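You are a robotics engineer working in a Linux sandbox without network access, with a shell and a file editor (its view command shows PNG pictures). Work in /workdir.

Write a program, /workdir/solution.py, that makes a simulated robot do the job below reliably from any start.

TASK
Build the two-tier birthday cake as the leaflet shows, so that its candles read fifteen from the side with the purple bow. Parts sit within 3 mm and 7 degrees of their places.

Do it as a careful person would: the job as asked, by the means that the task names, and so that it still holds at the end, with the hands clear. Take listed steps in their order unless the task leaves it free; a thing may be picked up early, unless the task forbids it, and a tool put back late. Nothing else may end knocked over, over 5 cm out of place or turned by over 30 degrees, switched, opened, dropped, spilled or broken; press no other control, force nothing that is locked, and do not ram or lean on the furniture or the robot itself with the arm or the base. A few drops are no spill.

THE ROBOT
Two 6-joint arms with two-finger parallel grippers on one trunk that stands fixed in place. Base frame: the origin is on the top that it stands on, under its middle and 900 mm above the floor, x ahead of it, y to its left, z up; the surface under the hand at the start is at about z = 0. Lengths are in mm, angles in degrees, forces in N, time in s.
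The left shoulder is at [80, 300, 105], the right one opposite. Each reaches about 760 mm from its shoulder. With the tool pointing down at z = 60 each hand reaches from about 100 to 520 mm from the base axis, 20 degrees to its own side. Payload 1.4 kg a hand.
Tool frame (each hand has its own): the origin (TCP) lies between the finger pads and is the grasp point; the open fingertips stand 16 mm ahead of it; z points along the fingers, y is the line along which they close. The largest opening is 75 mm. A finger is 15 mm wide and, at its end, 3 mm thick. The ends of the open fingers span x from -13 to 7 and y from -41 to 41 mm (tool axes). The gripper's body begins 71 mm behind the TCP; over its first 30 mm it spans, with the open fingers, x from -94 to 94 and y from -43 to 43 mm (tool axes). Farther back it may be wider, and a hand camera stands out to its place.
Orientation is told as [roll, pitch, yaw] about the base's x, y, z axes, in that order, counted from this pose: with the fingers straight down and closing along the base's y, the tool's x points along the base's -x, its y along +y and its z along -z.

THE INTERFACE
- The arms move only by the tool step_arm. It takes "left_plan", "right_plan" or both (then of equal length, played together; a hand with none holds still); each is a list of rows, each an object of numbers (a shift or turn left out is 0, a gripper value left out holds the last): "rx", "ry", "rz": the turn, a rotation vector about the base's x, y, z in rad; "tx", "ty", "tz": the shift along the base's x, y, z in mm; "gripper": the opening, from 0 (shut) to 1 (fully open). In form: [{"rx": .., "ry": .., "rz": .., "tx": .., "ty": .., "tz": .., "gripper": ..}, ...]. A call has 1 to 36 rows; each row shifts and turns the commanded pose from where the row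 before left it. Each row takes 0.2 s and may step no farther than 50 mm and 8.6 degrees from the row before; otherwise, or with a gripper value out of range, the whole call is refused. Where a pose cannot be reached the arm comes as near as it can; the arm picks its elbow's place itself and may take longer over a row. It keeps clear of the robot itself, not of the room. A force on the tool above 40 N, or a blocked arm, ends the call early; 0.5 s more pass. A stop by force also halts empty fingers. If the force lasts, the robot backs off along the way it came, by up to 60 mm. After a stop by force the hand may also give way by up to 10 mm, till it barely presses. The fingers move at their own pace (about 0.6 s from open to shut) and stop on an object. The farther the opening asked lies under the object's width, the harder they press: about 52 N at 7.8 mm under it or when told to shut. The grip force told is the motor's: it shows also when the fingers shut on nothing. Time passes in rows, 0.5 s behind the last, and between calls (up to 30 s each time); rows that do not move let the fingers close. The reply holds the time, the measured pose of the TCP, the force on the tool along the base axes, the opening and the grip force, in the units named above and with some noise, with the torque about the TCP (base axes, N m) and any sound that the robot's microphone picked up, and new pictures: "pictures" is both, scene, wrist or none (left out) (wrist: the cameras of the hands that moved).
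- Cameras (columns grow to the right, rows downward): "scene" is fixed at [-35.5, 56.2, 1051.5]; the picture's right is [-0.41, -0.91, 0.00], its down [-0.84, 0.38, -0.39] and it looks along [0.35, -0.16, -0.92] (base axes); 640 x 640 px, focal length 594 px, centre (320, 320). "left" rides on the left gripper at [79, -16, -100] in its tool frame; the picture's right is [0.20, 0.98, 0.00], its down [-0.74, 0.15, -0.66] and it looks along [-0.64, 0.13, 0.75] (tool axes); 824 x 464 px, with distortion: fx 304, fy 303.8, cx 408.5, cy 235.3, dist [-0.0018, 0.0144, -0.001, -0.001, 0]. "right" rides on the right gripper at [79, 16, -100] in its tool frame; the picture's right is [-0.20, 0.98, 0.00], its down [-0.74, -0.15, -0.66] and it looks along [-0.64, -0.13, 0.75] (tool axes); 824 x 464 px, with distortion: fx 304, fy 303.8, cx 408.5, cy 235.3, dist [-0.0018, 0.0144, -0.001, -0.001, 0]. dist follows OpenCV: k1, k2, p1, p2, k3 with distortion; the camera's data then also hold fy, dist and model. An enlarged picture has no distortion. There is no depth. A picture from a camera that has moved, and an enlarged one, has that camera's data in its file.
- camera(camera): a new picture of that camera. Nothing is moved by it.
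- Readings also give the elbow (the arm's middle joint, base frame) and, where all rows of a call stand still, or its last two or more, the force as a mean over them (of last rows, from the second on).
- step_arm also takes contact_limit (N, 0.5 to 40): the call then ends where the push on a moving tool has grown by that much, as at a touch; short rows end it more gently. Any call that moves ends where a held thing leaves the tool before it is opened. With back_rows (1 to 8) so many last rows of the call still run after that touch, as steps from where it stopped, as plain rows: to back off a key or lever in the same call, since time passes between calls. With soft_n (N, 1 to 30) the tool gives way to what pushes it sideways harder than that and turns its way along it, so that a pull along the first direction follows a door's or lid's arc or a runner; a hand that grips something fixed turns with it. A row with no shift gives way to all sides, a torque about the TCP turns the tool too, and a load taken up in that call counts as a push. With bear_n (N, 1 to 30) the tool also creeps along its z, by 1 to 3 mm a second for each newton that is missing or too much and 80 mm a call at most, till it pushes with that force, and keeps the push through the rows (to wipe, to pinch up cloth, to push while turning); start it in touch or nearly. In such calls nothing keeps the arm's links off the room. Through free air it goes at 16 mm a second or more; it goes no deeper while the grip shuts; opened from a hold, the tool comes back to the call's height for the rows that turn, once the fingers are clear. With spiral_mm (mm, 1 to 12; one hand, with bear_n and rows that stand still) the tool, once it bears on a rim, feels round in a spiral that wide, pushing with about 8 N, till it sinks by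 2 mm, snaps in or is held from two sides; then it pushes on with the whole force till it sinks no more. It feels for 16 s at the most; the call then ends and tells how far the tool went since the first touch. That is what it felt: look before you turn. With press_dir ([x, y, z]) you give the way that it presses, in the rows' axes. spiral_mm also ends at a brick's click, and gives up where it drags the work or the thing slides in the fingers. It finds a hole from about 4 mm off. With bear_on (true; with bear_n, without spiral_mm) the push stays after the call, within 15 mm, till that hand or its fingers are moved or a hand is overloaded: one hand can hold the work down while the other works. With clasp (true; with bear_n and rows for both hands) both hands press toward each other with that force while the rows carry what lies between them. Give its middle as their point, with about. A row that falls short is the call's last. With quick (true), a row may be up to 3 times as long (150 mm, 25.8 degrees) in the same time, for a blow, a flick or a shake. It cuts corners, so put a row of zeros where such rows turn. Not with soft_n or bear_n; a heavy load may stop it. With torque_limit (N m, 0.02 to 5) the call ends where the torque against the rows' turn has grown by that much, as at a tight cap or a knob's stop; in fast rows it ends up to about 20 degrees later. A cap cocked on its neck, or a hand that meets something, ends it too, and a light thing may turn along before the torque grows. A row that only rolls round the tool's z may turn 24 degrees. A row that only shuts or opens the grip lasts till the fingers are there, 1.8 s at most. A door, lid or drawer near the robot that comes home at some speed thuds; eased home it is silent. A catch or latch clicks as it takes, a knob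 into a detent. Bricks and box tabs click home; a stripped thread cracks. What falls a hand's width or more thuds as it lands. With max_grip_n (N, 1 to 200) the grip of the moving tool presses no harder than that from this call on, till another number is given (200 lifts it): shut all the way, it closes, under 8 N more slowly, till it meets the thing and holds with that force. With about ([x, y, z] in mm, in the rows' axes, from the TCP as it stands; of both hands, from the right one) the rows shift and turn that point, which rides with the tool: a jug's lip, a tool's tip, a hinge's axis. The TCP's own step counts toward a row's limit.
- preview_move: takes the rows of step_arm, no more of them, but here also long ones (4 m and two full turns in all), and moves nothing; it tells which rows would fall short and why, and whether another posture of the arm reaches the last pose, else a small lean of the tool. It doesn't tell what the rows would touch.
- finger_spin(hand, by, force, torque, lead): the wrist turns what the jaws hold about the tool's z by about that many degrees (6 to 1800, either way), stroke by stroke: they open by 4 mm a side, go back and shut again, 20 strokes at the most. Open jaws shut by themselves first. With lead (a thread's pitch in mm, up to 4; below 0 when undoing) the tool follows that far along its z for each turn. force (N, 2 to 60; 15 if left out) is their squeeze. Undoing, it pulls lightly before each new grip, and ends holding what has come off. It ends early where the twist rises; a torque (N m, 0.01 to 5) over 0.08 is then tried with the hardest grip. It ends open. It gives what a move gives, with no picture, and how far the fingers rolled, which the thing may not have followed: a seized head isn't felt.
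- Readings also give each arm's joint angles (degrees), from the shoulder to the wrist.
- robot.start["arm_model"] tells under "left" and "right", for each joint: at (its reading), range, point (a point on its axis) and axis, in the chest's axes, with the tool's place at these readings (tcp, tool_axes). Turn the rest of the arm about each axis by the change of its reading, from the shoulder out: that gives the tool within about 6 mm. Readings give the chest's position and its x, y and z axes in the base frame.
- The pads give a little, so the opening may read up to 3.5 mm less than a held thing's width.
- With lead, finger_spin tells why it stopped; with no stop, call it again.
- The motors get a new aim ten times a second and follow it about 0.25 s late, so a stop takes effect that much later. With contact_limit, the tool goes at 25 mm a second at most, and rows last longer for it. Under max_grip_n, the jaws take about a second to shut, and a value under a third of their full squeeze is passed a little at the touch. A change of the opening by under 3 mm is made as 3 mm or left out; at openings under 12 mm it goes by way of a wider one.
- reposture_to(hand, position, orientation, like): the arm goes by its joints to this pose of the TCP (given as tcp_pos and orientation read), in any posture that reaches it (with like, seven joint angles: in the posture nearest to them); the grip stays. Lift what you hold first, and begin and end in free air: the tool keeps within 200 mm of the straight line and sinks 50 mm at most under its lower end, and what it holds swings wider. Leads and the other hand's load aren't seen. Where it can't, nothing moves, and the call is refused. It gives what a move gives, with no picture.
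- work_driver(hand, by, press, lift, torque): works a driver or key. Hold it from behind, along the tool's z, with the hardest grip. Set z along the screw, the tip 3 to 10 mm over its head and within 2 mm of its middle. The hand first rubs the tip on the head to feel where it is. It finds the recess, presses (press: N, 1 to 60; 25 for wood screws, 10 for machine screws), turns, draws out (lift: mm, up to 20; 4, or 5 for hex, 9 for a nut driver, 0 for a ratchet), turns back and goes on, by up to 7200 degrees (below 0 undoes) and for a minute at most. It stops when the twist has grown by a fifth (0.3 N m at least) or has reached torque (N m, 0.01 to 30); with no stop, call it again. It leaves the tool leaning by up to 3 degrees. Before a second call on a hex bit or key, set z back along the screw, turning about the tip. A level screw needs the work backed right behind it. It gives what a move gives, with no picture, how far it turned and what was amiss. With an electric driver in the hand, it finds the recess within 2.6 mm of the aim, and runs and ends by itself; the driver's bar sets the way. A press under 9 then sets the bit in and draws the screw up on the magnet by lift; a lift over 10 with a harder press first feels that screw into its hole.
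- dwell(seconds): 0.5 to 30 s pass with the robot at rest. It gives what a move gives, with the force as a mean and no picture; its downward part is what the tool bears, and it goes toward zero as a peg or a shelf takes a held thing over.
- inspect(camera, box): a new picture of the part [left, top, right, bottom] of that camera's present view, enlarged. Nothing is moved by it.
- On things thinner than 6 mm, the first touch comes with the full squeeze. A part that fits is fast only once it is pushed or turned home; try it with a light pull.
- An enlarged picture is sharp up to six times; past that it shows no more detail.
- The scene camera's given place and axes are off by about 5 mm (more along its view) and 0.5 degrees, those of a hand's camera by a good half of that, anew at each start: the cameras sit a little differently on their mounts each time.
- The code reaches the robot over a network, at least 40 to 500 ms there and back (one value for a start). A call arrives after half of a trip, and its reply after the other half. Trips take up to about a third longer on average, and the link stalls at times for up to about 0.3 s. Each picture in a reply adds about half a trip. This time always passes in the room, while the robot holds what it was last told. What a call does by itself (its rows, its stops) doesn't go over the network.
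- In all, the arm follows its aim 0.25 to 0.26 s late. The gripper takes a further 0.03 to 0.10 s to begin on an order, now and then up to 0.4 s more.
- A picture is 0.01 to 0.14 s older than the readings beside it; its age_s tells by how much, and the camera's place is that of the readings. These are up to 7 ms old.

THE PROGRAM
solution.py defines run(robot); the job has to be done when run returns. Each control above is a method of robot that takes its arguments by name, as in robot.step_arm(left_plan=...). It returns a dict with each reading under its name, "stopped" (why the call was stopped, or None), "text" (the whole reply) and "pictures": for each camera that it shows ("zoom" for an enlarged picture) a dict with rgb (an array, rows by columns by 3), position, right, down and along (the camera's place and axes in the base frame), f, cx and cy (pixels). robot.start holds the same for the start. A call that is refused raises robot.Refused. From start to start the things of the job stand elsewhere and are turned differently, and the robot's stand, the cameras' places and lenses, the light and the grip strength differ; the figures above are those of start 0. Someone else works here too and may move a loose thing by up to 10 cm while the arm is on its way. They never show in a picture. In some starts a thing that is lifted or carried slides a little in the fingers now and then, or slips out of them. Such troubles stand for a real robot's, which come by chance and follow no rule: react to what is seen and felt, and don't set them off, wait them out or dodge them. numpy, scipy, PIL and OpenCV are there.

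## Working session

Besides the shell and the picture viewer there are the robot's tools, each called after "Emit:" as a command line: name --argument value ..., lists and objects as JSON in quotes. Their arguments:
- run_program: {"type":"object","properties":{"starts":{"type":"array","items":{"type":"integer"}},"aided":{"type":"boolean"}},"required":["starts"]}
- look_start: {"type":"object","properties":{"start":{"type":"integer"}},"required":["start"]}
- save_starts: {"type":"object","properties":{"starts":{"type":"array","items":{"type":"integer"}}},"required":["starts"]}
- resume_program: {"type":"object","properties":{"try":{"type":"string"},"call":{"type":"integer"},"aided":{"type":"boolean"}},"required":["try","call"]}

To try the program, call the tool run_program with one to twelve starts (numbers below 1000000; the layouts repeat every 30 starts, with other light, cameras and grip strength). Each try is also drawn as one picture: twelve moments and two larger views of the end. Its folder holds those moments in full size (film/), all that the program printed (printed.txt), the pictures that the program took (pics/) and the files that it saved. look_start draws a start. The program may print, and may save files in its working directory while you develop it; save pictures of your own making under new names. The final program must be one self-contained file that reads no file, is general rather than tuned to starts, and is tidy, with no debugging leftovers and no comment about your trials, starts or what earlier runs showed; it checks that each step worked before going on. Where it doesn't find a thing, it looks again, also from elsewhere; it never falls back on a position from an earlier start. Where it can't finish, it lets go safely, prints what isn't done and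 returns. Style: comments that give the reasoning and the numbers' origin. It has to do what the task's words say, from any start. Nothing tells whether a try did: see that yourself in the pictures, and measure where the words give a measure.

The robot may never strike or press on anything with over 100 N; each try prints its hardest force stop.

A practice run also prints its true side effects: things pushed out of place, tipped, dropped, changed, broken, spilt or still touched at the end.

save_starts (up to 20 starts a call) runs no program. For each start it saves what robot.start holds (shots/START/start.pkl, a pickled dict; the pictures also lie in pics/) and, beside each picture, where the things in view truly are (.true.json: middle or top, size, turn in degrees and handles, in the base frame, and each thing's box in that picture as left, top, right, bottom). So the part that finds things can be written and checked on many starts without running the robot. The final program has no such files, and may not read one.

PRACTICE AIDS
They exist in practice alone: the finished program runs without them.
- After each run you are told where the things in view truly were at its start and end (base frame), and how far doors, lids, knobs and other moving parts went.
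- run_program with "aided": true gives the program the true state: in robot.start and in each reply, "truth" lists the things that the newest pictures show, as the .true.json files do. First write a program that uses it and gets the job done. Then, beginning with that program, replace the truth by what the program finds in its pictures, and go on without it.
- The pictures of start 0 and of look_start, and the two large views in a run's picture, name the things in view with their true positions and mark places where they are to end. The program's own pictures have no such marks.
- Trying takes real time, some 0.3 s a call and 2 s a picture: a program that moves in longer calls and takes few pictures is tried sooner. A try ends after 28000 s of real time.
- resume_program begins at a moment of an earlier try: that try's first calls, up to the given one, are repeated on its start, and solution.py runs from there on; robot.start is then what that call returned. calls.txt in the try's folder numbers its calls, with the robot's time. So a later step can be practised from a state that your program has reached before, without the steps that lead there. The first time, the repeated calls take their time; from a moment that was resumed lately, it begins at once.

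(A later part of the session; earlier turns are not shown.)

```bash
cd /workdir; cat src/e_plan.py src/e_take.py
```

```text
# ---------------------------------------------------------------- clearance and routes

def finger_spheres():
    sections, rows = np.array(FINGER_SECTIONS[::-1], float), [(-80, 12, -53, 13)]
    for z in (14.7, 9, 2, -7, -17, -29, -48):
        x0, x1, thick = (np.interp(z, sections[:, 0], sections[:, k]) for k in (1, 2, 3))
        count = int(np.ceil((x1 - x0 - thick) / max(thick, 7))) + 1
        rows += [(x, thick / 2, z, thick / 2) for x in np.linspace(x0 + thick / 2, x1 - thick / 2, count)]
    return np.array(rows)


# Spheres are rows (x, y, z, radius). Those away from the fingertips are drawn some mm too large.
FINGER_SPHERES = finger_spheres()
BODY_SPHERES = {hand: np.array([(x, y, -70, 20) for x in (-80, -56, -32, -9) for y in (-31, 0, 31)]
                               + [(-44, 0, z, 36) for z in (-105, -140, -175)] + [(87, -18 * s, -111, 27)]
                               + [(x, -7 * s, -113, 18) for x in (5, 30, 55)], float) for hand, s in SIDE.items()}
ALONG_LINKS = np.array([np.interp(np.r_[0.4:1:4j, 1.2:2:5j, 2.5, 3], range(4), row) for row in np.eye(4)]).T
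LINK_RADIUS = 48

# The robot's mast and the arms' feet, and the back of the table, which is crowded with the kitchen's things.
ROOM = Solids.of([Piece(np.vstack([circle(65, 0, 15), circle(65, 630, -87, -13)]))]
                 + [p for x, y, _ in BASE.values() for p in box((x - 38, x + 38), (y - 102, y + 102), (0, 58))]
                 + box((735, 1200), (-900, 900), (0, 450)) + box((530, 735), (-900, -200), (0, 170)))
MARGIN = 20          # in free moves: the arm trails its path by up to a degree, 9 mm at the hand
GRAZE = -1.5         # the least gap of all: the spheres stand out of the true fingers by about that
TRAVEL_COST = np.array([1.0, 1.0, 0.8, 0.6, 0.5, 0.4])
USEFUL_MIN = JOINT_MIN + np.array([0, 0, 10, 0, 0, 0]) * DEG      # an elbow that is nearly straight cannot be steered
HOME = np.array([0, -10, 75, 75, 0, 0]) * DEG
PARKS = {hand: np.array([(35 * s, -30, 80, 75, 0, 0), (75 * s, 0, 65, 80, 0, 0)]) * DEG for hand, s in SIDE.items()}


def hand_spheres(hand, tool, width):
    """The middles (..., n, 3) and the radii of a gripper's spheres; width may be an array too."""
    local = np.vstack([FINGER_SPHERES, FINGER_SPHERES * (1, -1, 1, 1), BODY_SPHERES[hand]])
    side = np.repeat([0.5, -0.5, 0], [len(FINGER_SPHERES)] * 2 + [len(BODY_SPHERES[hand])])
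    return apply(tool, local[:, :3] + (np.asarray(width)[..., None] * side)[..., None] * (0, 1, 0)), local[:, 3]


def joint_room(q):
    """How far the nearest joint is from its limit."""
    return np.minimum(q - USEFUL_MIN, JOINT_MAX - q).min(-1)


class Space:
    """What one arm, with what it holds, has to keep clear of."""

    def __init__(self, world, hand, without=(), others=None):
        """others: the solids of the other arm, if it is not to be taken as it stands."""
        self.world, self.hand = world, hand
        held = [t for t in world.things if t.hand == hand]
        self.load = sum(MASS[t.shape] for t in held)
        self.held = np.vstack([np.zeros((0, 3))] + [apply(t.T, t.shape.skin) for t in held if t not in without])
        if others is None:
            others = [world.arm_solids(OTHER[hand], world.arms[OTHER[hand]])]
        self.solids = Solids.join([ROOM] + world.solids(list(without) + held) + others)

    def joints(self, tool):
        return self.world.readings_for(self.hand, tool, self.load)

    def gap(self, q, width, far=MARGIN + 5.0):
        """The least gap at readings q (n, 6); minus infinity where a joint is at its limit."""
        gaps, inside = np.full(len(q), -np.inf), joint_room(q) > 2 * DEG
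        if not inside.any():
            return gaps
        tool, points = self.world.chain_at(self.hand, q[inside], self.load)
        middles, radii = hand_spheres(self.hand, tool, np.broadcast_to(width, len(q))[inside])
        middles, radii = np.hstack([middles, apply(tool, self.held)]), np.r_[radii, np.ones(len(self.held))]
        # The hand against the arm's own foot and upper arm.
        own = np.hstack([points[:, :1] * (1, 1, 0.3), points[:, :1], (ALONG_LINKS @ points)[:, :3]])
        near = np.linalg.norm(middles[:, ::2, None] - own[:, None], axis=-1) - radii[::2, None] - LINK_RADIUS
        middles, radii = np.hstack([middles, ALONG_LINKS @ points]), np.r_[radii, np.full(len(ALONG_LINKS), LINK_RADIUS)]
        gaps[inside] = np.minimum(np.minimum(self.solids.gap(middles, radii, far), middles[..., 2] - radii).min(1),
                                  near.min((1, 2)))
        # A posture at which a move has failed counts as an obstacle some 8 degrees wide.
        for failed in self.world.shunned[self.hand]:
            gaps = np.minimum(gaps, 100 * (np.linalg.norm((q - failed) * TRAVEL_COST, axis=1) - 8 * DEG))
        return gaps


def route(space, width, start, goal, joints=lambda q: q, weights=TRAVEL_COST, lift=None):
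    """Clear straight legs between two states; None if there are none.

    The states are joint readings, unless `joints` makes readings of them. A tree of paths grows
    from each end, at random and toward the state `lift`, till a leg joins the two.
    """
    rng, ends = space.world.rng, np.array([start, goal])
    lift = np.r_[(start[0] + goal[0]) / 2, HOME[1:]] if lift is None else lift
    tight = np.minimum(space.gap(joints(ends), width), MARGIN)
    if tight[1] < GRAZE:
        return None
    tight[0] = max(tight[0], -30)

    def length(a, b):
        return np.linalg.norm((a - b) * weights, axis=-1)

    def reached(a, b, count):
        """For legs from states a to states b: which of `count` states along each are reached."""
        states = np.linspace(a, b, count + 1)[1:].reshape(-1, len(start))
        # Near its ends a route may be as tight as they are.
        need = np.minimum(margin, (tight - 2 + 50 * length(states[:, None], ends)).min(1))
        return np.minimum.accumulate((space.gap(joints(states), width) > need).reshape(count, -1))

    def first_clear(a, b):
        return next((k for k in np.flatnonzero(reached(a, b, 6)[-1])
                     if reached(a[k], b[k], int(length(a[k], b[k]) / 0.04) + 1).all()), None)

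    def grow(tree, tips, count=30):
        size = rng.uniform(0.15, 1, (count, 1))
        aims = start + (goal - start) * np.clip(rng.uniform(-0.5, 1.5, (count, 1)), 0, 1)
        aims += (lift - aims) * size * rng.uniform(0, 1, aims.shape) + 0.2 * size * rng.standard_normal(aims.shape) / weights
        stems = length(aims[:, None], tips).argmin(1)
        # Half of the shoots go any way from anywhere: that is what leads out of a narrow place.
        stems[::2] = rng.integers(len(tips), size=count // 2)
        aims[::2] = tips[stems[::2]] + rng.standard_normal(aims[::2].shape) / weights
        shoots = (aims - tips[stems]) * (0.4 / length(aims, tips[stems]))[:, None]
        shares = reached(tips[stems], tips[stems] + shoots, 10).mean(0)
        tree += [tree[k] + [tips[k] + share * shoot] for k, shoot, share in zip(stems, shoots, shares) if share > 0.15]

    trees = [[start]], [[goal]]
    # Where the full margin leaves no way, half of it has to do.
    for margin in np.clip(np.linspace(1.3, 0.3, 24), 0.5, 1) * MARGIN:
        tips = [np.array([path[-1] for path in tree]) for tree in trees]
        apart = length(tips[0][:, None], tips[1])
        i, j = np.unravel_index(np.argsort(apart * rng.uniform(1, 2, apart.shape), axis=None)[:40], apart.shape)
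        if (k := first_clear(tips[0][i], tips[1][j])) is not None:
            path, legs = np.array(trees[0][i[k]] + trees[1][j[k]][::-1]), []
            while len(path) > 1:
                skip = first_clear(path[:1].repeat(len(path) - 2, 0), path[:1:-1]) if len(path) > 2 else None
                step = 1 if skip is None else len(path) - 1 - skip
                legs.append(joints(np.linspace(path[0], path[step], 60)))
                path = path[step:]
            return legs
        for tree, ends_ in zip(trees, tips):
            grow(tree, ends_)
    return None


def level_route(space, width, start, goal):
    """A route between two tool poses that turns the held thing about the vertical alone."""
    def joints(states):
        return space.joints(pose(states[:, :3], rot(2, states[:, 3]) @ start[:3, :3]))

    turn = goal[:3, :3] @ start[:3, :3].T
    turn = np.arctan2(turn[1, 0], turn[0, 0])
    for turn in (turn, turn - 2 * np.pi * np.sign(turn)):
        a, b = np.r_[start[:3, 3], 0], np.r_[goal[:3, 3], turn]
        legs = route(space, width, a, b, joints, np.array([1 / 350] * 3 + [0.4]), np.r_[(a + b)[:2] / 2, b[2] + 30, turn / 2])
        if legs and np.abs(np.diff(np.vstack(legs), axis=0)).max() < 30 * DEG:
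            return legs
    return None


def viewpoint(space, points, seen_from=(), distance=(190, 300), rise=(20, 60), blockers=None, facing=None):
    """Readings from which the hand's camera sees most of the points, and from a new side.

    Gives a few, the best first. facing: the points' normals, if they lie on a surface.
    """
    world, hand, rng, count = space.world, space.hand, space.world.rng, 4000
    middle, high, around = points.mean(0), rng.uniform(*rise, count) * DEG, rng.uniform(0, 2 * np.pi, count)
    outward = np.c_[np.cos(high) * np.cos(around), np.cos(high) * np.sin(around), np.sin(high)]
    away = rng.uniform(*distance, count)
    # The fingers fill the picture's lower middle, so the points go into its upper half.
    R = (frame(-outward, -UP) @ rot(2, rng.normal(0, 1.0, count)) @ rot(0, -rng.uniform(5, 22, count) * DEG)
         @ rot(1, rng.uniform(-25, 25, count) * DEG))
    cameras = pose(middle + outward * away[:, None], R)
    q = space.joints(cameras @ inv(world.mount(hand)))
    cost = away / distance[0] + 0.35 * np.linalg.norm((q - world.arms[hand].q) * TRAVEL_COST, axis=1)
    for eye in seen_from:
        cost += 2 * np.abs(outward @ unit(eye - middle)) ** 3
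    usable = np.flatnonzero(joint_room(q) > 6 * DEG)
    usable = usable[np.argsort(cost[usable])[:400]]
    usable = usable[space.gap(q[usable], world.arms[hand].width) > MARGIN]
    usable = np.r_[usable[:30], rng.permutation(usable[30:])[:40]]
    own = gripper_solids(hand, world.arms[hand].width, False).at(inv(world.mount(hand)))
    for k in usable:
        eye, local = cameras[k, :3, 3], apply(inv(cameras[k]), points)
        shown = ((np.abs(local[:, :2]) < local[:, 2:] * (1.2, 0.68)).all(1) & ~own.hide(np.zeros(3), local, 2)
                 & ~(blockers or space.solids).hide(eye, points, 1))
        cost[k] += 8 * (1 - np.mean(shown * (1 if facing is None else (facing * unit(eye - points)).sum(1) > 0.25)))
    return q[usable[np.argsort(cost[usable])[:4]]]
# ---------------------------------------------------------------- grips

MASS = {SMALL_CAKE: 0.46, PILLAR: 0.02, CROWN: 0.03, **dict.fromkeys([*ROSES.values(), *CANDLES.values()], 0.01)}
# How deep a part sinks into its seat.
SINKS = {SMALL_CAKE: SMALL_PEG, PILLAR: 32, CROWN: 40,
         **dict.fromkeys(ROSES.values(), 24), **dict.fromkeys(CANDLES.values(), CANDLE_PEG)}
ALL_ROUND = np.arange(0, 360, 10)
# Where a shape is gripped: height on its axis, width there, turns about the axis, and a cost.
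STATIONS = {
    PILLAR: [(89, 24, ALL_ROUND, 0), (68, 18, ALL_ROUND, 0), (56, 18, ALL_ROUND, 0.2), (16, 14, ALL_ROUND, 1)],
    SMALL_CAKE: [(85, 12, ALL_ROUND + 5, 0)],
    CROWN: [(52, 31, ALL_ROUND, 0.5), (62, 36, ALL_ROUND, 1), (24, 19.2, ALL_ROUND, 0), (10, 19.2, ALL_ROUND, 0.5)],
    **dict.fromkeys(ROSES.values(), [(35, 30, ALL_ROUND, 0), (10, 5.1, ALL_ROUND, 1)]),
    CANDLES["candle 1"]: [(z, 12, (90, 270), cost) for z, cost in ((30, 0.5), (42, 0), (55, 0.3))]
    + [(37, 9.4, (0, 180), 1.5), (8, 3.6, (90, 270), 2)],
    CANDLES["candle 5"]: [(z, 12, (90, 270), cost) for z, cost in ((27, 0.5), (42, 0), (57, 0.3))]
    + [(32, 27, (0, 180), 1.5), (8, 3.6, (90, 270), 2)]}
SPARE = 14           # by so much the fingers open wider than the part: twice the hand's error, on each side
LET_GO = 7           # and by so much to let go of it
BACK = 35            # the straight way in and out: the fingertips' 16 mm and the widest part's half
HANDOVER_COST = 4.0  # about that of a grip with 2 mm of room: a hand-over is one more thing that may fail


class Grips:
    """All ways to grip a shape. T[kind, spin] are the tool's poses in the shape's frame.

    Only a round shape has more than one spin: it may be put down at another than it was taken.
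    """

    def __init__(self, T, width, cost):
        self.T, self.width, self.cost = np.array(T), np.array(width, float), np.array(cost, float)

    @staticmethod
    @functools.cache
    def of(shape, bold=False):
        """bold: a rose's head is nearly a ball, so the fingers may also close on it askew."""
        rows = []
        for (height, width, spins, cost), lean, back, skew in itertools.product(
                STATIONS[shape], range(-170, 181, 10), (2, 10), (0, -20, 20, -40, 40, -60, 60)):
            if skew and not (bold and shape in ROSES.values() and width > 10 and back > 2 and 30 <= abs(lean) <= 150):
                continue
            turn = rot(2, np.array(spins) * DEG) @ rot(1, lean * DEG) @ TOOL_DOWN @ rot(2, skew * DEG)
            T = pose((0, 0, height), turn) @ pose((1.5, 0, -back))
            # The fingers must shut on this station first, and pass the rest of the shape on their way in.
            shut = shape.solids.gap(*hand_spheres("left", T[0], width)).min()
            way_in = T[0] @ pose(np.outer(range(0, -BACK, -7), UP))
            if shut > -0.8 and shape.solids.gap(*hand_spheres("left", way_in, width + SPARE)).min() > 3:
                # The small cake hangs safest where its dowel lies along the fingers.
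                cost += back / 16 + abs(skew) / 20 + (lean / 25) ** 2 * (shape is SMALL_CAKE)
                rows += [(T, width, cost)] if shape.round else [(t[None], width, cost) for t in T]
        return Grips(*zip(*rows))

    @classmethod
    def present(cls, thing, width):
        """The grip that a part is held with. The holes' play lets it go in leaning by 3 degrees."""
        spins = rot(2, ALL_ROUND * DEG if thing.shape.round else np.zeros(1))
        leans = [np.eye(3)] + [rot(2, a) @ rot(0, 3 * DEG) @ rot(2, -a) for a in np.arange(0, 360, 60) * DEG]
        return cls([pose(R=lean @ spins) @ inv(thing.T) for lean in leans], [width] * 7, [0] + [1] * 6)


def tightness(gap):
    """The cost of a gap: nothing at 12 mm, 4 at 2 mm and 10 where it grazes."""
    return np.where(gap > GRAZE, 4 * ((12 - np.clip(gap, GRAZE, 12)) / 10) ** 3, np.inf)


def stance_cost(space, tool, width, spare, rises):
    """The cost of tool poses (..., 4, 4) that are entered along the fingers and left upward, or the reverse."""
    shape, tool = tool.shape[:-2], tool.reshape(-1, 4, 4)
    width, alive, cost = np.broadcast_to(width, shape).ravel(), np.arange(len(tool)), np.full(len(tool), np.inf)
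    gap, room = np.full(len(tool), 12.0), np.full(len(tool), 14 * DEG)
    for back, rise in [(0, 0), (BACK, 0), (BACK / 2, 0)] + [(0, rise) for rise in rises]:
        q = space.joints(shifted(tool[alive] @ pose((0, 0, -back)), rise * UP))
        gap[alive] = np.minimum(gap[alive], space.gap(q, width[alive] + spare * (rise == 0), 12))
        room[alive] = np.minimum(room[alive], joint_room(q))
        alive = alive[gap[alive] > GRAZE]
    cost[alive] = (tightness(gap) + 5 * (1 - room / (14 * DEG)) ** 2)[alive]
    return cost.reshape(shape)


def lift_height(shape, T):
    """How far a part is lifted straight up: a standing one may stick in a hole as deep as its peg."""
    return 18 + SINKS[shape] * (T[2, 2] > 0.9)


def pick_costs(world, hand, thing, grips, T, without=()):
    """The cost of each grip for lifting a part from pose T, or for laying it there."""
    space, rise = Space(world, hand, [thing, *without], []), lift_height(thing.shape, T)
    return stance_cost(space, T @ grips.T, grips.width[:, None], SPARE, (rise / 2, rise)) + grips.cost[:, None]


def place_costs(world, hand, shape, grips, seat, extra=()):
    """The cost of each grip for lowering a part into its seat."""
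    space = Space(world, hand, [t for t in world.things if t.hand], list(extra))
    space.load, tool, depth = MASS[shape], seat @ grips.T, SINKS[shape]
    # A push along the fingers is steadiest, and the camera sees the peg best from the side.
    eye = unit(apply(tool, CAMERA[hand][None, :3, 3])[..., 0, :] - seat[:3, 3])
    # The small cake springs back along the fingers' line when it is let go. Unless that is a
    # diagonal of its four pegs, it twists itself off the pillars.
    askew = np.arctan2(grips.T[..., 1, 1], grips.T[..., 0, 1]) / DEG % 90 - 45
    return (stance_cost(space, tool, grips.width[:, None], LET_GO, (depth / 2 + 4, depth + 18))
            + 1.2 * (1 + tool[..., 2, 2]) + np.abs(eye[..., 2]) ** 4 + grips.cost[:, None]
            + np.minimum((askew / 3) ** 2, 30) * (shape is SMALL_CAKE))


def crowding(hand, tools, widths, other, width, spare):
    """The cost of a hand's grips on a part that the other hand has with the grip `other`."""
    solids = Solids.join([gripper_solids(OTHER[hand], width + wider).at(other @ pose((0, 0, -back)))
                          for wider, back in ((0, 0), (spare, 0), (spare, 20))])
    gap = np.full(tools.shape[:2], 14.0)
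    for back in (0, 15, 30):
        alive = np.nonzero(gap > 2)
        spheres = hand_spheres(hand, tools[alive] @ pose((0, 0, -back)), widths[alive[0]])
        gap[alive] = np.minimum(gap[alive], solids.gap(*spheres, 14).min(-1))
    # Both arms' errors add up here, so the gap counts as 2 mm less.
    return tightness(np.where(gap > 2, gap - 2, -np.inf))


def ways_on(world, shape, grips, seat):
    """Yields the cost of getting a part to its seat, for each hand and each kind of grip.

    At first without a hand-over, then with one more allowed each time.
    """
    costs = {hand: place_costs(world, hand, shape, grips, seat).min(1) for hand in HANDS}
    yield costs
    for _ in range(0 if shape is SMALL_CAKE else 3):
        before, costs = costs, dict(costs)
        for hand in HANDS:
            left = before[OTHER[hand]].copy()
            for _ in range(10):
                k = left.argmin()
                if left[k] == np.inf:
                    break
                shared = crowding(hand, grips.T, grips.width + LET_GO, grips.T[k, 0], grips.width[k], SPARE).min(1)
                costs[hand] = np.minimum(costs[hand], left[k] + HANDOVER_COST + shared + grips.cost)
                # Grips much like this one would tell nothing new.
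                left[np.linalg.norm(apply(grips.T[:, 0], [(0, 0, 0), (0, 0, -40), (0, 30, 0)])
                                    - apply(grips.T[k, 0], [(0, 0, 0), (0, 0, -40), (0, 30, 0)]), axis=-1).max(1) < 19] = np.inf
        yield costs


class Plan:
    """The next thing to do with a part: which hand is to grip it how, and where it is to be then."""

    def __init__(self, cost=np.inf, thing=None, hand=None, grip=None, width=None, at=None):
        self.cost, self.thing, self.hand, self.grip, self.width, self.at = cost, thing, hand, grip, width, at


def cheapest(plans):
    return min(plans, key=lambda plan: plan.cost, default=Plan())


def best_grip(thing, hand, grips, costs, at=None):
    kind, spin = np.unravel_index(costs.argmin(), costs.shape)
    return Plan(costs[kind, spin], thing, hand, grips.T[kind, spin], grips.width[kind], at)


def plan_pick(world, things, seat, bold=False):
    """The best part and grip to begin the way to a seat with.

    bold: with grips askew too, and nudging other loose parts that lie in the fingers' way.
    """
    shape, best = things[0].shape, Plan()
    grips = Grips.of(shape, bold)
    picks = {(thing, hand): pick_costs(world, hand, thing, grips, thing.T) for thing in things for hand in HANDS}
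    if bold:
        light = [t for t in world.things if t.shape in MASS and t.shape is not SMALL_CAKE and t.T[2, 3] < BIG_TOP / 2]
        picks = {(thing, hand): np.minimum(costs, pick_costs(world, hand, thing, grips, thing.T, light) + 8)
                 for (thing, hand), costs in picks.items()}
    least = min(costs.min() for costs in picks.values())
    for count, onward in enumerate(ways_on(world, shape, grips, seat)):
        best = cheapest(best_grip(thing, hand, grips, costs + onward[hand][:, None]) for (thing, hand), costs in picks.items())
        if best.cost <= least + min(costs.min() for costs in onward.values()) + (count + 1) * (HANDOVER_COST + 1):
            break
    if shape is not SMALL_CAKE:
        return best
    # The small cake is too heavy to hand over, but it fits its stand at each quarter turn.
    for quarters in (1, 2, 3):
        turned = things[0].T @ pose(R=rot(2, quarters * np.pi / 2))
        there = {hand: pick_costs(world, hand, things[0], grips, turned) for hand in HANDS}
        then = HANDOVER_COST + min((there[hand] + onward[hand][:, None]).min() for hand in HANDS)
        best = cheapest([best] + [best_grip(things[0], hand, grips, picks[things[0], hand] + there[hand] + then, turned)
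                                  for hand in HANDS])
    return best


def plan_meeting(world, thing, grips, onward):
    """Where the hands best meet, and how the other one takes the part, given its costs from there on."""
    giver, taker, rng, best = thing.hand, OTHER[thing.hand], world.rng, Plan()
    given, width = inv(thing.T), world.arms[giver].width + 2
    kinds = np.flatnonzero(np.isfinite(onward))
    costs = (crowding(taker, grips.T[kinds], grips.width[kinds] + SPARE, given, width, LET_GO)
             + onward[kinds, None] + HANDOVER_COST)
    # The hands meet over the table's middle, in one of many random poses that suit both arms.
    spaces = {hand: Space(world, hand, [thing], []) for hand in HANDS}
    meetings = pose(rng.uniform((180, -260, 110), (430, 260, 380), (6000, 3)), Rotation.random(6000, random_state=rng).as_matrix())
    q = spaces[giver].joints(meetings @ given)
    meetings = meetings[(joint_room(q) > 8 * DEG) & (Space(world, giver, others=[]).gap(q, width) > MARGIN)]
    for k in np.argsort((costs + rng.uniform(0, 0.7, costs.shape)).ravel())[:60]:
        kind, spin = kinds[k // costs.shape[1]], k % costs.shape[1]
        cost, grip, wide = costs.ravel()[k], grips.T[kind, spin], grips.width[kind]
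        if cost >= best.cost:
            continue
        at = meetings[joint_room(spaces[taker].joints(meetings @ grip)) > 8 * DEG][:40]
        extra = (stance_cost(spaces[giver], at @ given, width, LET_GO, ()) + at[:, 2, 3] / 300
                 + stance_cost(spaces[taker], at @ grip, wide, SPARE, ()))
        for i in np.argsort(extra)[:3]:
            if cost + extra[i] < best.cost:
                arm = world.arm_solids(giver, ArmState(spaces[giver].joints(at[i] @ given), 0, width))
                if Space(world, taker, [thing], [arm]).gap(spaces[taker].joints(at[i, None] @ grip), wide)[0] > 1:
                    best = Plan(cost + extra[i], thing, taker, grip, wide, at[i])
    return best


def plan_held(world, thing, seat):
    """What to do with a held part: the grip as it is to stand on the seat, or a hand-over."""
    held, grips = Grips.present(thing, world.arms[thing.hand].width + 2), Grips.of(thing.shape)
    best = best_grip(thing, thing.hand, held, place_costs(world, thing.hand, thing.shape, held, seat))
    if thing.shape is not SMALL_CAKE and best.cost > 2 * HANDOVER_COST:
        for count, onward in enumerate(ways_on(world, thing.shape, grips, seat)):
            best = cheapest([best, plan_meeting(world, thing, grips, onward[OTHER[thing.hand]])])
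            if best.cost < (count + 4) * HANDOVER_COST:
                break
    return best


def resting_place(world, thing):
    """A pose just above a free spot of the table, at which the hand can let a part go; or None."""
    hand, rng, count = thing.hand, world.rng, 600
    turns = rot(2, rng.uniform(0, 2 * np.pi, count)) @ rot(1, rng.uniform(0, 1.2, count)) @ rot(2, rng.uniform(0, 2 * np.pi, count))
    T = pose(rng.uniform((200, -450, 0), (500, 450, 0), (count, 3)), turns @ TOOL_DOWN @ thing.T[:3, :3])
    T[:, 2, 3] = 3 - apply(T, thing.shape.corners)[..., 2].min(1)
    space, middle = Space(world, hand, [thing], []), (T @ thing.shape.middle)[:, :3, 3]
    cost = (stance_cost(space, T @ inv(thing.T), world.arms[hand].width, SPARE, (20, 40)) + middle[:, 2] / 5
            + tightness(space.solids.gap(middle, thing.shape.radius + 10)))
    return T[cost.argmin()] if cost.min() < np.inf else None
```

```bash
cd /workdir; cat src/c_vision.py
```

```text
# ---------------------------------------------------------------- pictures

# For each colour the ranges of log(red / green), log(blue / green) and log(green) that it keeps
# in light and shade, each with the width of its soft ends.
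ANY = (-9, 9, 1)
COLOURS = {
    "white": ((-0.09, 0.1, 0.05), (-0.12, 0.08, 0.05), (4.8, 9, 0.35)),
    "icing": ((-0.1, 0.5, 0.1), ANY, (4.6, 9, 0.3)),
    "pink": ((0.04, 0.6, 0.025), (-0.03, 0.3, 0.04), (4.2, 9, 0.3)),
    "wood": ((0.14, 0.8, 0.06), (-0.8, -0.03, 0.06), (2.8, 5.2, 0.2)),
    "gold": ((0.0, 0.7, 0.06), (-9, -0.55, 0.15), (3.3, 9, 0.3)),
    "yellow": ((-0.08, 0.3, 0.08), (-9, -0.45, 0.15), (4.0, 9, 0.3)),
    "red": ((0.75, 9, 0.15), (-0.25, 0.5, 0.1), ANY),
    "green": ((-9, -0.2, 0.1), (-9, -0.2, 0.1), (3.5, 9, 0.3)),
    "purple": ((0.35, 9, 0.15), (0.3, 9, 0.1), ANY),
    "label": ((-0.06, 0.9, 0.05), (-9, -0.08, 0.04), (4.4, 9, 0.3)),
    # In the gripper's shade, and lit by the pink cake, white looks like steel and yellow like wood.
    # Such ranges are no help in finding a thing, but they do for the inner side of an edge.
    "shaded white": ((-0.09, 0.18, 0.06), (-0.14, 0.1, 0.05), (4.2, 9, 0.9)),
    "shaded gold": ((0.0, 0.9, 0.08), (-9, -0.35, 0.2), (2.8, 9, 0.6)),
    "shaded yellow": ((-0.08, 0.7, 0.1), (-9, -0.3, 0.2), (2.8, 9, 0.8)),
    "shaded red": ((0.4, 9, 0.4), (-0.3, 0.7, 0.15), ANY),
    "shaded green": ((-9, -0.05, 0.15), (-9, -0.05, 0.15), (2.4, 9, 0.8)),
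    "shaded purple": ((0.2, 9, 0.2), (0.15, 9, 0.15), ANY),
}


def likeness(rgb, colour):
    """How well white-balanced pixels fit a colour, from 0 to 1."""
    r, g, b = (np.log(rgb[..., k] + 6) for k in range(3))
    fit = 1
    for x, (low, high, width) in zip((r - g, b - g, g), COLOURS[colour]):
        fit = fit * np.clip(0.5 + np.minimum(x - low, high - x) / (2 * width), 0, 1)
    return fit


class View:
    """One picture of a hand camera, with the state of both arms when it was taken."""

    def __init__(self, hand, picture, arms):
        self.hand, self.arms = hand, arms
        self.rgb = np.ascontiguousarray(picture["rgb"][..., :3])
        self.f = np.float32([picture["f"], picture.get("fy", picture["f"])])
        self.centre = np.float32([picture["cx"], picture["cy"]]) - 0.5
        self.dist = np.float32(picture.get("dist", np.zeros(5)))
        self.size = np.array(self.rgb.shape[1::-1])
        # Steel, tiles and walls fill most of any picture and are grey: they show the colour cast.
        sample = self.rgb[::6, ::6].reshape(-1, 3).astype(np.float32) + 1
        grey = sample[(sample.min(1) > 50) & (sample.max(1) < 235) & (sample.max(1) < 1.3 * sample.min(1))]
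        self.cast = np.median(grey / grey[:, 1:2], axis=0) if len(grey) > 200 else np.ones(3, np.float32)

    def pixels(self, points):
        """Pixels of points given in the camera's frame; those behind it land far outside."""
        depth = np.maximum(points[..., 2], 1e-3)
        x, y = np.clip(points[..., 0] / depth, -3, 3), np.clip(points[..., 1] / depth, -3, 3)
        k1, k2, p1, p2, k3 = self.dist
        r2 = x * x + y * y
        radial = 1 + r2 * (k1 + r2 * (k2 + r2 * k3))
        return np.stack([x * radial + 2 * p1 * x * y + p2 * (r2 + 2 * x * x),
                         y * radial + p1 * (r2 + 2 * y * y) + 2 * p2 * x * y], -1) * self.f + self.centre

    def rays(self, pixels):
        K = np.array([[self.f[0], 0, self.centre[0]], [0, self.f[1], self.centre[1]], [0, 0, 1]])
        flat = cv2.undistortPoints(np.asarray(pixels, float).reshape(-1, 1, 2), K, self.dist).reshape(-1, 2)
        return np.c_[flat, np.ones(len(flat))]

    def shows(self, pixels, margin=3):
        inside = (pixels > margin) & (pixels < self.size - 1 - margin)
        return inside[..., 0] & inside[..., 1]

    def colours(self, pixels):
        """White-balanced colours at a 2-dimensional array of pixels."""
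        return cv2.remap(self.rgb, pixels.astype(np.float32), None, cv2.INTER_LINEAR,
                         borderMode=cv2.BORDER_REPLICATE).astype(np.float32) / self.cast


def outline(shape, eye, step):
    """Points on a shape's outlines as seen from `eye`, about `step` mm apart, in its own frame.

    Gives the points, the directions of the outline there, the ways that lead off the colour,
    the colours and the model's roughness.
    """
    rows = []
    for piece in shape.pieces:
        if piece.colour is None:
            continue
        sight = -piece.planes[np.argmax(piece.planes[:, :3] @ eye + piece.planes[:, 3]), :3]
        flat = (piece.corners - eye) @ frame(sight, (0.36, 0.48, 0.8))
        if flat[:, 2].min() < 0.1:
            continue
        loop = piece.corners[cv2.convexHull((flat[:, :2] / flat[:, 2:]).astype(np.float32), returnPoints=False)[:, 0]]
        edges = np.roll(loop, -1, 0) - loop
        ends = np.cumsum(np.linalg.norm(cross(edges, unit(loop - eye)), axis=1) + 1e-6)
        at = np.arange(step / 2, ends[-1], step)
        k = np.searchsorted(ends, at)
        points = loop[k] + edges[k] * (1 - (ends[k] - at) / np.diff(ends, prepend=0)[k])[:, None]
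        rows.append((points, unit(edges[k]), points - piece.centre, piece))
    for mark in shape.marks:
        if unit(eye - mark.points[0]) @ mark.normal > 0.2:
            rows.append((mark.points, mark.tangents, mark.outward, mark))
    if not rows:
        return None
    points, tangents, outward = (np.vstack([row[k] for row in rows]) for k in range(3))
    counts = [len(row[0]) for row in rows]
    off = unit(cross(points - eye, tangents))
    off *= np.sign((off * outward).sum(1))[:, None]
    on_piece = np.repeat([isinstance(row[3], Piece) for row in rows], counts)
    colours = np.repeat([row[3].colour for row in rows], counts)
    keep = ~shape.solids.hide(eye, points + 0.3 * off * on_piece[:, None] + 4 * unit(eye - points) * ~on_piece[:, None], -0.2)
    # A seam with a piece of no known colour is no edge. Nor is one behind which the same colour goes on.
    keep &= ~on_piece | (shape.part(None).gap(points, 0) > 0.3)
    for colour in set(colours[on_piece]):
        which = np.flatnonzero(keep & on_piece & (colours == colour))
        keep[which] = ~shape.part(colour).hide(eye, eye + 3 * (points[which] + 0.8 * off[which] - eye))
    return points[keep], tangents[keep], off[keep], colours[keep], np.repeat([row[3].rough for row in rows], counts)[keep]


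class Lines:
    """Short lines across a shape's outline in one view, scored for where the true edge lies."""

    def __init__(self, view, shape, T, hidden, spread_):
        """T: the shape in the camera's frame; spread_: the covariance of its twist."""
        self.count = 0
        eye = inv(T)[:3, 3]
        distance = np.linalg.norm(eye - shape.middle[:3, 3])
        found = outline(shape, eye, max(2.5 * distance / view.f[0], shape.radius / 22))
        if found is None or len(found[0]) == 0:
            return
        points, tangents, off = found[:3]
        self.whole = len(points)
        pixels, along, beside = view.pixels(apply(T, np.stack([points, points + 0.1 * tangents, points + 0.1 * off])))
        keep = view.shows(pixels)
        keep[keep] = ~hidden(points[keep])
        if keep.sum() < max(8, self.whole / 7):
            return
        points, _, off, self.colours, rough = (a[keep] for a in found)
        self.pixels, along = pixels[keep], unit((along - pixels)[keep])
        normals = along[:, ::-1] * (1, -1)
        scale = (normals * (beside - pixels)[keep]).sum(1) / 0.1
        self.normals, scale = normals * np.sign(scale)[:, None], np.abs(scale)
        self.count, self.points = len(points), points
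        self.J = np.hstack([off, cross(points - shape.middle[:3, 3], off)]) * scale[:, None]
        self.noise = np.hypot(0.4, rough * scale)
        # Each colour counts alike, unless it has few points: only a rose's thin stem tells how it lies.
        self.worth = 1 / np.maximum((self.colours[:, None] == self.colours).sum(1), 16)
        self.worth /= self.worth.sum()
        # Neighbouring points err alike: a whole outline counts as 25 independent ones, a ragged one as 4.
        self.novelty = np.minimum(1, self.worth * np.where(rough == RAGGED, 4, 25))
        self.doubt = np.sqrt(((self.J @ spread_) * self.J).sum(1))
        self.reach = int(np.clip(3 * np.percentile(self.doubt, 80) + 2 * self.noise.max() + 2, 4, 40))
        self.score_edges(view, along)

    def score_edges(self, view, along):
        """An edge is a sharp change that has the colour on its inner side and not on its outer."""
        t = np.arange(-self.reach - 3, self.reach + 4)
        grid = self.pixels[:, None] + t[:, None] * self.normals[:, None]
        rgb = sum(view.colours(grid + k * along[:, None]) for k in (-0.8, 0, 0.8)) / 3
        fits, may_fit = np.zeros((2, *rgb.shape[:2]), np.float32)
        for colour in set(self.colours):
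            which, shaded = self.colours == colour, f"shaded {colour}"
            fits[which] = likeness(rgb[which], colour)
            may_fit[which] = likeness(rgb[which], shaded) if shaded in COLOURS else fits[which]
        change = rgb[:, 2:] - rgb[:, :-2]
        grey = change.mean(-1, keepdims=True)
        sharp = np.sqrt(grey[..., 0] ** 2 + 2 * ((change - grey) ** 2).sum(-1))
        before, here, after = sharp[:, 1:-3], sharp[:, 2:-2], sharp[:, 3:-1]
        inner, outer = np.maximum(may_fit[:, :-6], may_fit[:, 1:-5]), np.minimum(fits[:, 6:], fits[:, 5:-1])
        score = here / (here + 14) * (0.1 + 0.9 * inner) * (1 - 0.6 * outer)
        self.score = np.where((here >= before) & (here > after), score, 0)
        self.where = t[3:-3] + np.clip(0.5 * (after - before) / (2 * here - before - after + 1e-6), -0.5, 0.5)

    def field(self, blur):
        """Each line's edge scores, blurred so that a near miss still counts, with zeros at its ends."""
        t = np.arange(-self.reach, self.reach + 1)
        near = np.exp(-2 * ((t[:, None] - t) / max(self.reach / 7, 1.0) ** blur) ** 2).astype(np.float32)
        return np.pad(np.sqrt(np.sqrt(self.score.astype(np.float32) ** 4 @ near)), ((0, 0), (1, 1)))

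    def refine(self, twist, spread_):
        """Least squares on the nearest good edges: the twist, its information and the share that fits.

        Blur and exposure move all edges outward or inward alike; that shift is a seventh unknown.
        """
        J = np.c_[self.J, np.ones(self.count)]
        prior = np.zeros((7, 7))
        prior[:6, :6], prior[6, 6] = np.linalg.inv(spread_), 1 / 0.3 ** 2
        start = np.r_[twist, 0]
        x, rows = start.copy(), np.arange(self.count)
        for slack in (1.5, 1.2, 0.9, 0.7, 0.6, 0.6):
            miss = self.where - (J @ (x - start))[:, None]
            pull = self.score * np.exp(-0.5 * (miss / np.hypot(slack, self.noise)[:, None]) ** 2)
            k = pull.argmax(1)
            self.trust = pull[rows, k] / (pull[rows, k] + 0.15) * 1.15
            weight = self.trust * self.novelty / self.noise ** 2
            H = (J.T * weight) @ J
            x = x + np.linalg.solve(H + prior, J.T @ (weight * miss[rows, k]) - prior @ x)
        self.edges = self.where[rows, k]
        information = H[:6, :6] - np.outer(H[:6, 6], H[6, :6]) / (H[6, 6] + prior[6, 6])
        found = np.minimum(pull[rows, k] / 0.35, 1)
        self.found = {c: found[self.colours == c].mean() for c in set(self.colours) if (self.colours == c).sum() >= 12}
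        return x[:6], information, float(found @ self.worth)


def search(sets, twist, spread_, rng):
    """The twist, within the spread, that puts most of these Lines on edges (cross-entropy method)."""
    root = np.linalg.cholesky(spread_ + 1e-12 * np.eye(6))
    mean, cloud = np.linalg.solve(root, twist), np.eye(6) * 1.2
    for blur in np.linspace(1, 0, 5):
        tries = np.vstack([mean, mean + rng.standard_normal((400, 6)) @ cloud.T])
        merit = -0.5 * (tries ** 2).sum(1)
        for lines in sets:
            shifts = np.rint((tries @ root.T - twist) @ lines.J.T).astype(int) + lines.reach + 1
            merit += 60 * lines.field(blur)[np.arange(lines.count), np.clip(shifts, 0, 2 * lines.reach + 2)] @ lines.worth
        best = tries[np.argsort(-merit)[:25]]
        mean, cloud = best[0], np.linalg.cholesky(np.cov(best.T) + 1e-4 * np.eye(6))
    return root @ mean


# ---------------------------------------------------------------- the filter

class ArmState:
    """An arm at one moment: joint readings, their last direction of travel, opening and load."""

    def __init__(self, q, travel, width, load=0.0):
        self.q, self.travel, self.width, self.load = q, travel, width, load


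class Thing:
    """A shape with its pose: in the base frame, or in the tool frame of the hand that holds it."""

    def __init__(self, shape, T):
        self.shape, self.T, self.hand, self.index = shape, T, None, None
        self.looks = shape       # the shape that it shows: a soft thing gives in a grip
        self.stood = T           # its pose when it was last picked up
        self.score = 1.0         # how well the pictures bore it out when it was found
        self.sought = False      # whether that was from close by


# An arm's unknowns: joint offsets, give under weight (per N m), play, the camera's twist on its
# mount, the twist of the arm's foot, and a remainder for each joint that holds only near the
# present posture. Means and spreads are those that calibrations of this robot come to.
OFFSET, GIVE, PLAY, MOUNT, FOOT, REST = (slice(6 * k, 6 * k + 6) for k in range(6))
REST_SPREAD = np.array([0.12, 0.06, 0.08, 0.14, 0.14, 0.15]) * DEG
ARM_MEAN = np.r_[np.array([0, 0, -0.5, 0, 0, 0, 0, 0.07, 0.15, 0.26, 0.4, 0, -0.16, -0.03, 0, -0.06, -0.1, -0.09]) * DEG,
                 np.zeros(10), -1 * DEG, np.zeros(7)]
ARM_SPREAD = np.r_[np.array([0.4, 0.8, 1, 3, 2, 3, 0.001, 0.06, 0.15, 0.25, 0.4, 0.001, *[0.06] * 6]) * DEG,
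                   [2.5] * 3, [0.25 * DEG] * 3, 15, 6, 5, 0.4 * DEG, 0.6 * DEG, 0.01 * DEG, REST_SPREAD]
ARMS_SIZE = 2 * len(ARM_MEAN)


def carry(T):
    """6 x 6: a frame's twist as the twist of a pose T that rides on it."""
    R, p = T[:3, :3], T[:3, 3]
    return np.block([[R.T, (cross(np.eye(3), p) @ R).T], [np.zeros((3, 3)), R.T]])


class World:
    """A Kalman filter over the errors of both arms and the poses of all things."""

    def __init__(self, arms):
        self.errors = {hand: ARM_MEAN.copy() for hand in HANDS}
        self.block = {"left": slice(0, ARMS_SIZE // 2), "right": slice(ARMS_SIZE // 2, ARMS_SIZE)}
        self.P = np.diag(np.tile(ARM_SPREAD ** 2, 2))
        self.things, self.first, self.arms = [], arms, arms
        self.rng = np.random.default_rng(0)
        self.shunned = {hand: [] for hand in HANDS}      # readings at which a move has failed

    # -- arms

    def arm_moved(self, hand, state):
        """Takes new readings. The remainder fades over some 25 degrees of travel."""
        before, self.arms = self.arms.get(hand), {**self.arms, hand: state}
        if before is not None:
            keep = np.exp(-np.linalg.norm(state.q - before.q) / (25 * DEG))
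            rest = np.arange(len(self.P))[self.block[hand]][REST]
            self.errors[hand][REST] *= keep
            self.P[rest] *= keep
            self.P[:, rest] *= keep
            self.P[rest, rest] += (1 - keep ** 2) * REST_SPREAD ** 2

    def is_present(self, hand, state):
        return np.abs(state.q - self.arms[hand].q).max() < 0.5 * DEG

    def forget_arms(self):
        """Keeps of the arms only that the fingertips lay within some 3 mm of their first readings."""
        self.P[:ARMS_SIZE], self.P[:, :ARMS_SIZE] = 0, 0
        self.P[:ARMS_SIZE, :ARMS_SIZE] = np.diag(np.tile(ARM_SPREAD ** 2, 2))
        for hand, state in self.first.items():
            T = self.tool(hand, self.first)
            effect, extra = self.arm_effect(hand, state, T)
            spread_, information = effect @ self.P @ effect.T + extra, np.diag([1 / 3 ** 2] * 3 + [0] * 3)
            miss = to_twist(inv(T) @ forward(hand, state.q))
            self.update(effect, spread_, information,
                        spread_ @ np.linalg.solve(np.eye(6) + information @ spread_, information @ miss))

    def foot(self, hand):
        return pose(BASE[hand]) @ from_twist(self.errors[hand][FOOT]) @ pose(-BASE[hand])

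    def slip(self, hand, q, load, travel=0, rest=0):
        """By how much the joints truly stand off the readings q."""
        e = self.errors[hand]
        return e[OFFSET] + e[GIVE] * weight_torques(q, load) + e[PLAY] * travel + e[REST] * rest

    def true_joints(self, hand, state):
        return state.q + self.slip(hand, state.q, state.load, state.travel, self.is_present(hand, state))

    def tool(self, hand, arms=None):
        return self.foot(hand) @ forward(hand, self.true_joints(hand, (arms or self.arms)[hand]))

    def chain_at(self, hand, q, load=0.0):
        """Where the tool and the joints truly are at readings q (..., 6)."""
        tool, points = chain(hand, q + self.slip(hand, q, load))
        return self.foot(hand) @ tool, apply(self.foot(hand), points)

    def readings_for(self, hand, T, load=0.0, travel=0, rest=0):
        """What the joints read when the tool truly stands at poses T (..., 4, 4)."""
        q = inverse(hand, inv(self.foot(hand)) @ T)
        return q - self.slip(hand, q - self.errors[hand][OFFSET], load, travel, rest)

    def mount(self, hand):
        return CAMERA[hand] @ from_twist(self.errors[hand][MOUNT])

    def camera(self, view):
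        return self.tool(view.hand, view.arms) @ self.mount(view.hand)

    def arm_effect(self, hand, state, T):
        """How the unknowns move a pose T that rides on the hand, and the spread that they leave out."""
        T = inv(self.foot(hand)) @ T
        J = joint_twists(hand, self.true_joints(hand, state), T)
        present = self.is_present(hand, state)
        effect = np.zeros((6, len(self.P)))
        effect[:, self.block[hand]] = np.hstack([J, J * weight_torques(state.q, state.load), J * state.travel,
                                                 np.zeros((6, 6)), carry(shifted(T, -BASE[hand])), J * present])
        return effect, (J * REST_SPREAD ** 2) @ J.T * (not present)

    def arm_solids(self, hand, state, with_camera=True):
        return arm_solids(hand, self.true_joints(hand, state), state.width, with_camera).at(self.foot(hand))

    # -- things

    def add(self, shape, T, spread_):
        thing = Thing(shape, T)
        thing.index = slice(len(self.P), len(self.P) + 6)
        self.P = np.pad(self.P, (0, 6))
        self.things.append(thing)
        self.reset(thing, T, spread_)
        return thing

    def remove(self, thing):
        keep = np.delete(np.arange(len(self.P)), thing.index)
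        self.P = self.P[np.ix_(keep, keep)]
        self.things.remove(thing)
        for k, other in enumerate(self.things):
            other.index = slice(ARMS_SIZE + 6 * k, ARMS_SIZE + 6 * k + 6)

    def reset(self, thing, T, spread_):
        thing.T = T
        self.P[thing.index] = self.P[:, thing.index] = 0
        self.loosen(thing, spread_)

    def loosen(self, thing, spread_):
        """Adds doubt: (mm, degrees) for all axes alike, or six numbers along the thing's own."""
        spread_ = np.repeat(spread_, 6 // len(spread_)) * np.repeat([1, DEG], 3)
        if thing.shape.round:
            spread_[5] = 1e-3
        self.P[thing.index, thing.index] += np.diag(spread_ ** 2)

    def named(self, *shapes):
        return [t for t in self.things if t.shape in shapes]

    def where(self, thing, arms=None):
        return self.tool(thing.hand, arms) @ thing.T if thing.hand else thing.T

    def hand_to(self, thing, hand):
        """From now on the thing rides on this hand, or on none."""
        T = self.where(thing)
        change = np.eye(len(self.P))
        for holder, sign in ((thing.hand, 1), (hand, -1)):
            if holder:
                change[thing.index] += sign * self.arm_effect(holder, self.arms[holder], T @ thing.shape.middle)[0]
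        self.P = change @ self.P @ change.T
        thing.hand, thing.T, thing.looks = hand, inv(self.tool(hand)) @ T if hand else T, thing.shape

    def tip_doubt(self, thing, base):
        """The spread (mm) of a held part's origin across its axis, against a thing that stands."""
        T = self.where(thing)
        effect = self.arm_effect(thing.hand, self.arms[thing.hand], T)[0]
        effect[:, thing.index] += carry(inv(thing.shape.middle))
        effect[:, base.index] -= carry(inv(base.T @ base.shape.middle) @ T)
        return np.sqrt(np.linalg.eigvalsh(effect[:2] @ self.P @ effect[:2].T).max())

    def solids(self, without=(), arms=None):
        return [t.shape.solids.at(self.where(t, arms)) for t in self.things if t not in without]

    def blockers(self, view, without=()):
        arms = [self.arm_solids(hand, state, hand != view.hand) for hand, state in view.arms.items()]
        return Solids.join(arms + self.solids(without, view.arms))

    # -- measuring

    def seen_from(self, view, thing):
        """The thing in the camera's frame, how the unknowns move it there, and its spread there."""
        T = inv(self.camera(view)) @ self.where(thing, view.arms)
        middle = self.where(thing, view.arms) @ thing.shape.middle
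        effect, extra = np.zeros((6, len(self.P))), np.diag([0.1 ** 2] * 3 + [(0.05 * DEG) ** 2] * 3)
        effect[:, thing.index] = np.eye(6)
        if thing.hand != view.hand:
            for hand, sign in ((thing.hand, 1), (view.hand, -1)):
                if hand:
                    part, more = self.arm_effect(hand, view.arms[hand], middle)
                    effect, extra = effect + sign * part, extra + more
        effect[:, self.block[view.hand]][:, MOUNT] = -carry(T @ thing.shape.middle)
        return T, effect, effect @ self.P @ effect.T + extra

    def lines(self, view, thing, T, spread_):
        """The Lines of a thing if it stood at T in the camera's frame, or None if it is out of sight."""
        centre = (T @ thing.shape.middle)[:3, 3]
        if angle_between(centre, UP) > 1.0 + thing.shape.radius / np.linalg.norm(centre):
            return None
        camera, blockers = self.camera(view), self.blockers(view, [thing])
        lines = Lines(view, thing.looks, T, lambda points: blockers.hide(camera[:3, 3], apply(camera @ T, points), 0.7), spread_)
        return lines if lines.count else None

    def fit(self, view, thing, guess=None):
        """Fits the outline in one view. Gives the lines and what they tell, or None if out of sight."""
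        T, effect, spread_ = self.seen_from(view, thing)
        middle = thing.shape.middle
        twist = np.zeros(6) if guess is None else to_twist(inv(T @ middle) @ guess @ middle)
        small = np.diag([0.3 ** 2] * 3 + [(0.2 * DEG) ** 2] * 3)
        for turn in range(4):
            wide = turn == 0 and guess is None
            lines = self.lines(view, thing, thing.shape.moved(T, twist), spread_ if wide else small)
            if lines is None:
                return None
            before = twist
            if wide and lines.reach > 5:
                twist = search([lines], twist, spread_, self.rng)
                continue
            twist, lines.information, lines.share = lines.refine(twist, spread_)
            if np.abs(lines.J @ (twist - before)).max() < 1.0:
                break
        lines.twist, lines.effect, lines.spread, lines.T = twist, effect, spread_, thing.shape.moved(T, twist)
        lines.surprise = float(np.sqrt(twist @ np.linalg.solve(spread_, twist)))
        return lines

    def update(self, effect, spread_, information, twist):
        """The Kalman update for a relative pose that was found to be off by `twist`."""
        gain = self.P @ effect.T
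        step = gain @ np.linalg.solve(spread_, twist)
        self.P = self.P - gain @ np.linalg.solve(np.eye(6) + information @ spread_, information) @ gain.T
        self.P = (self.P + self.P.T) / 2
        for hand in HANDS:
            self.errors[hand] += step[self.block[hand]]
        for thing in self.things:
            thing.T = thing.shape.moved(thing.T, step[thing.index])

    def measure(self, view, thing, guess=None, need=0.5):
        """Fits a thing and, if at least `need` of its outline is found, learns from it."""
        lines = self.fit(view, thing, guess)
        if lines is not None and lines.share >= need:
            self.update(lines.effect, lines.spread, lines.information, lines.twist)
        return lines
```

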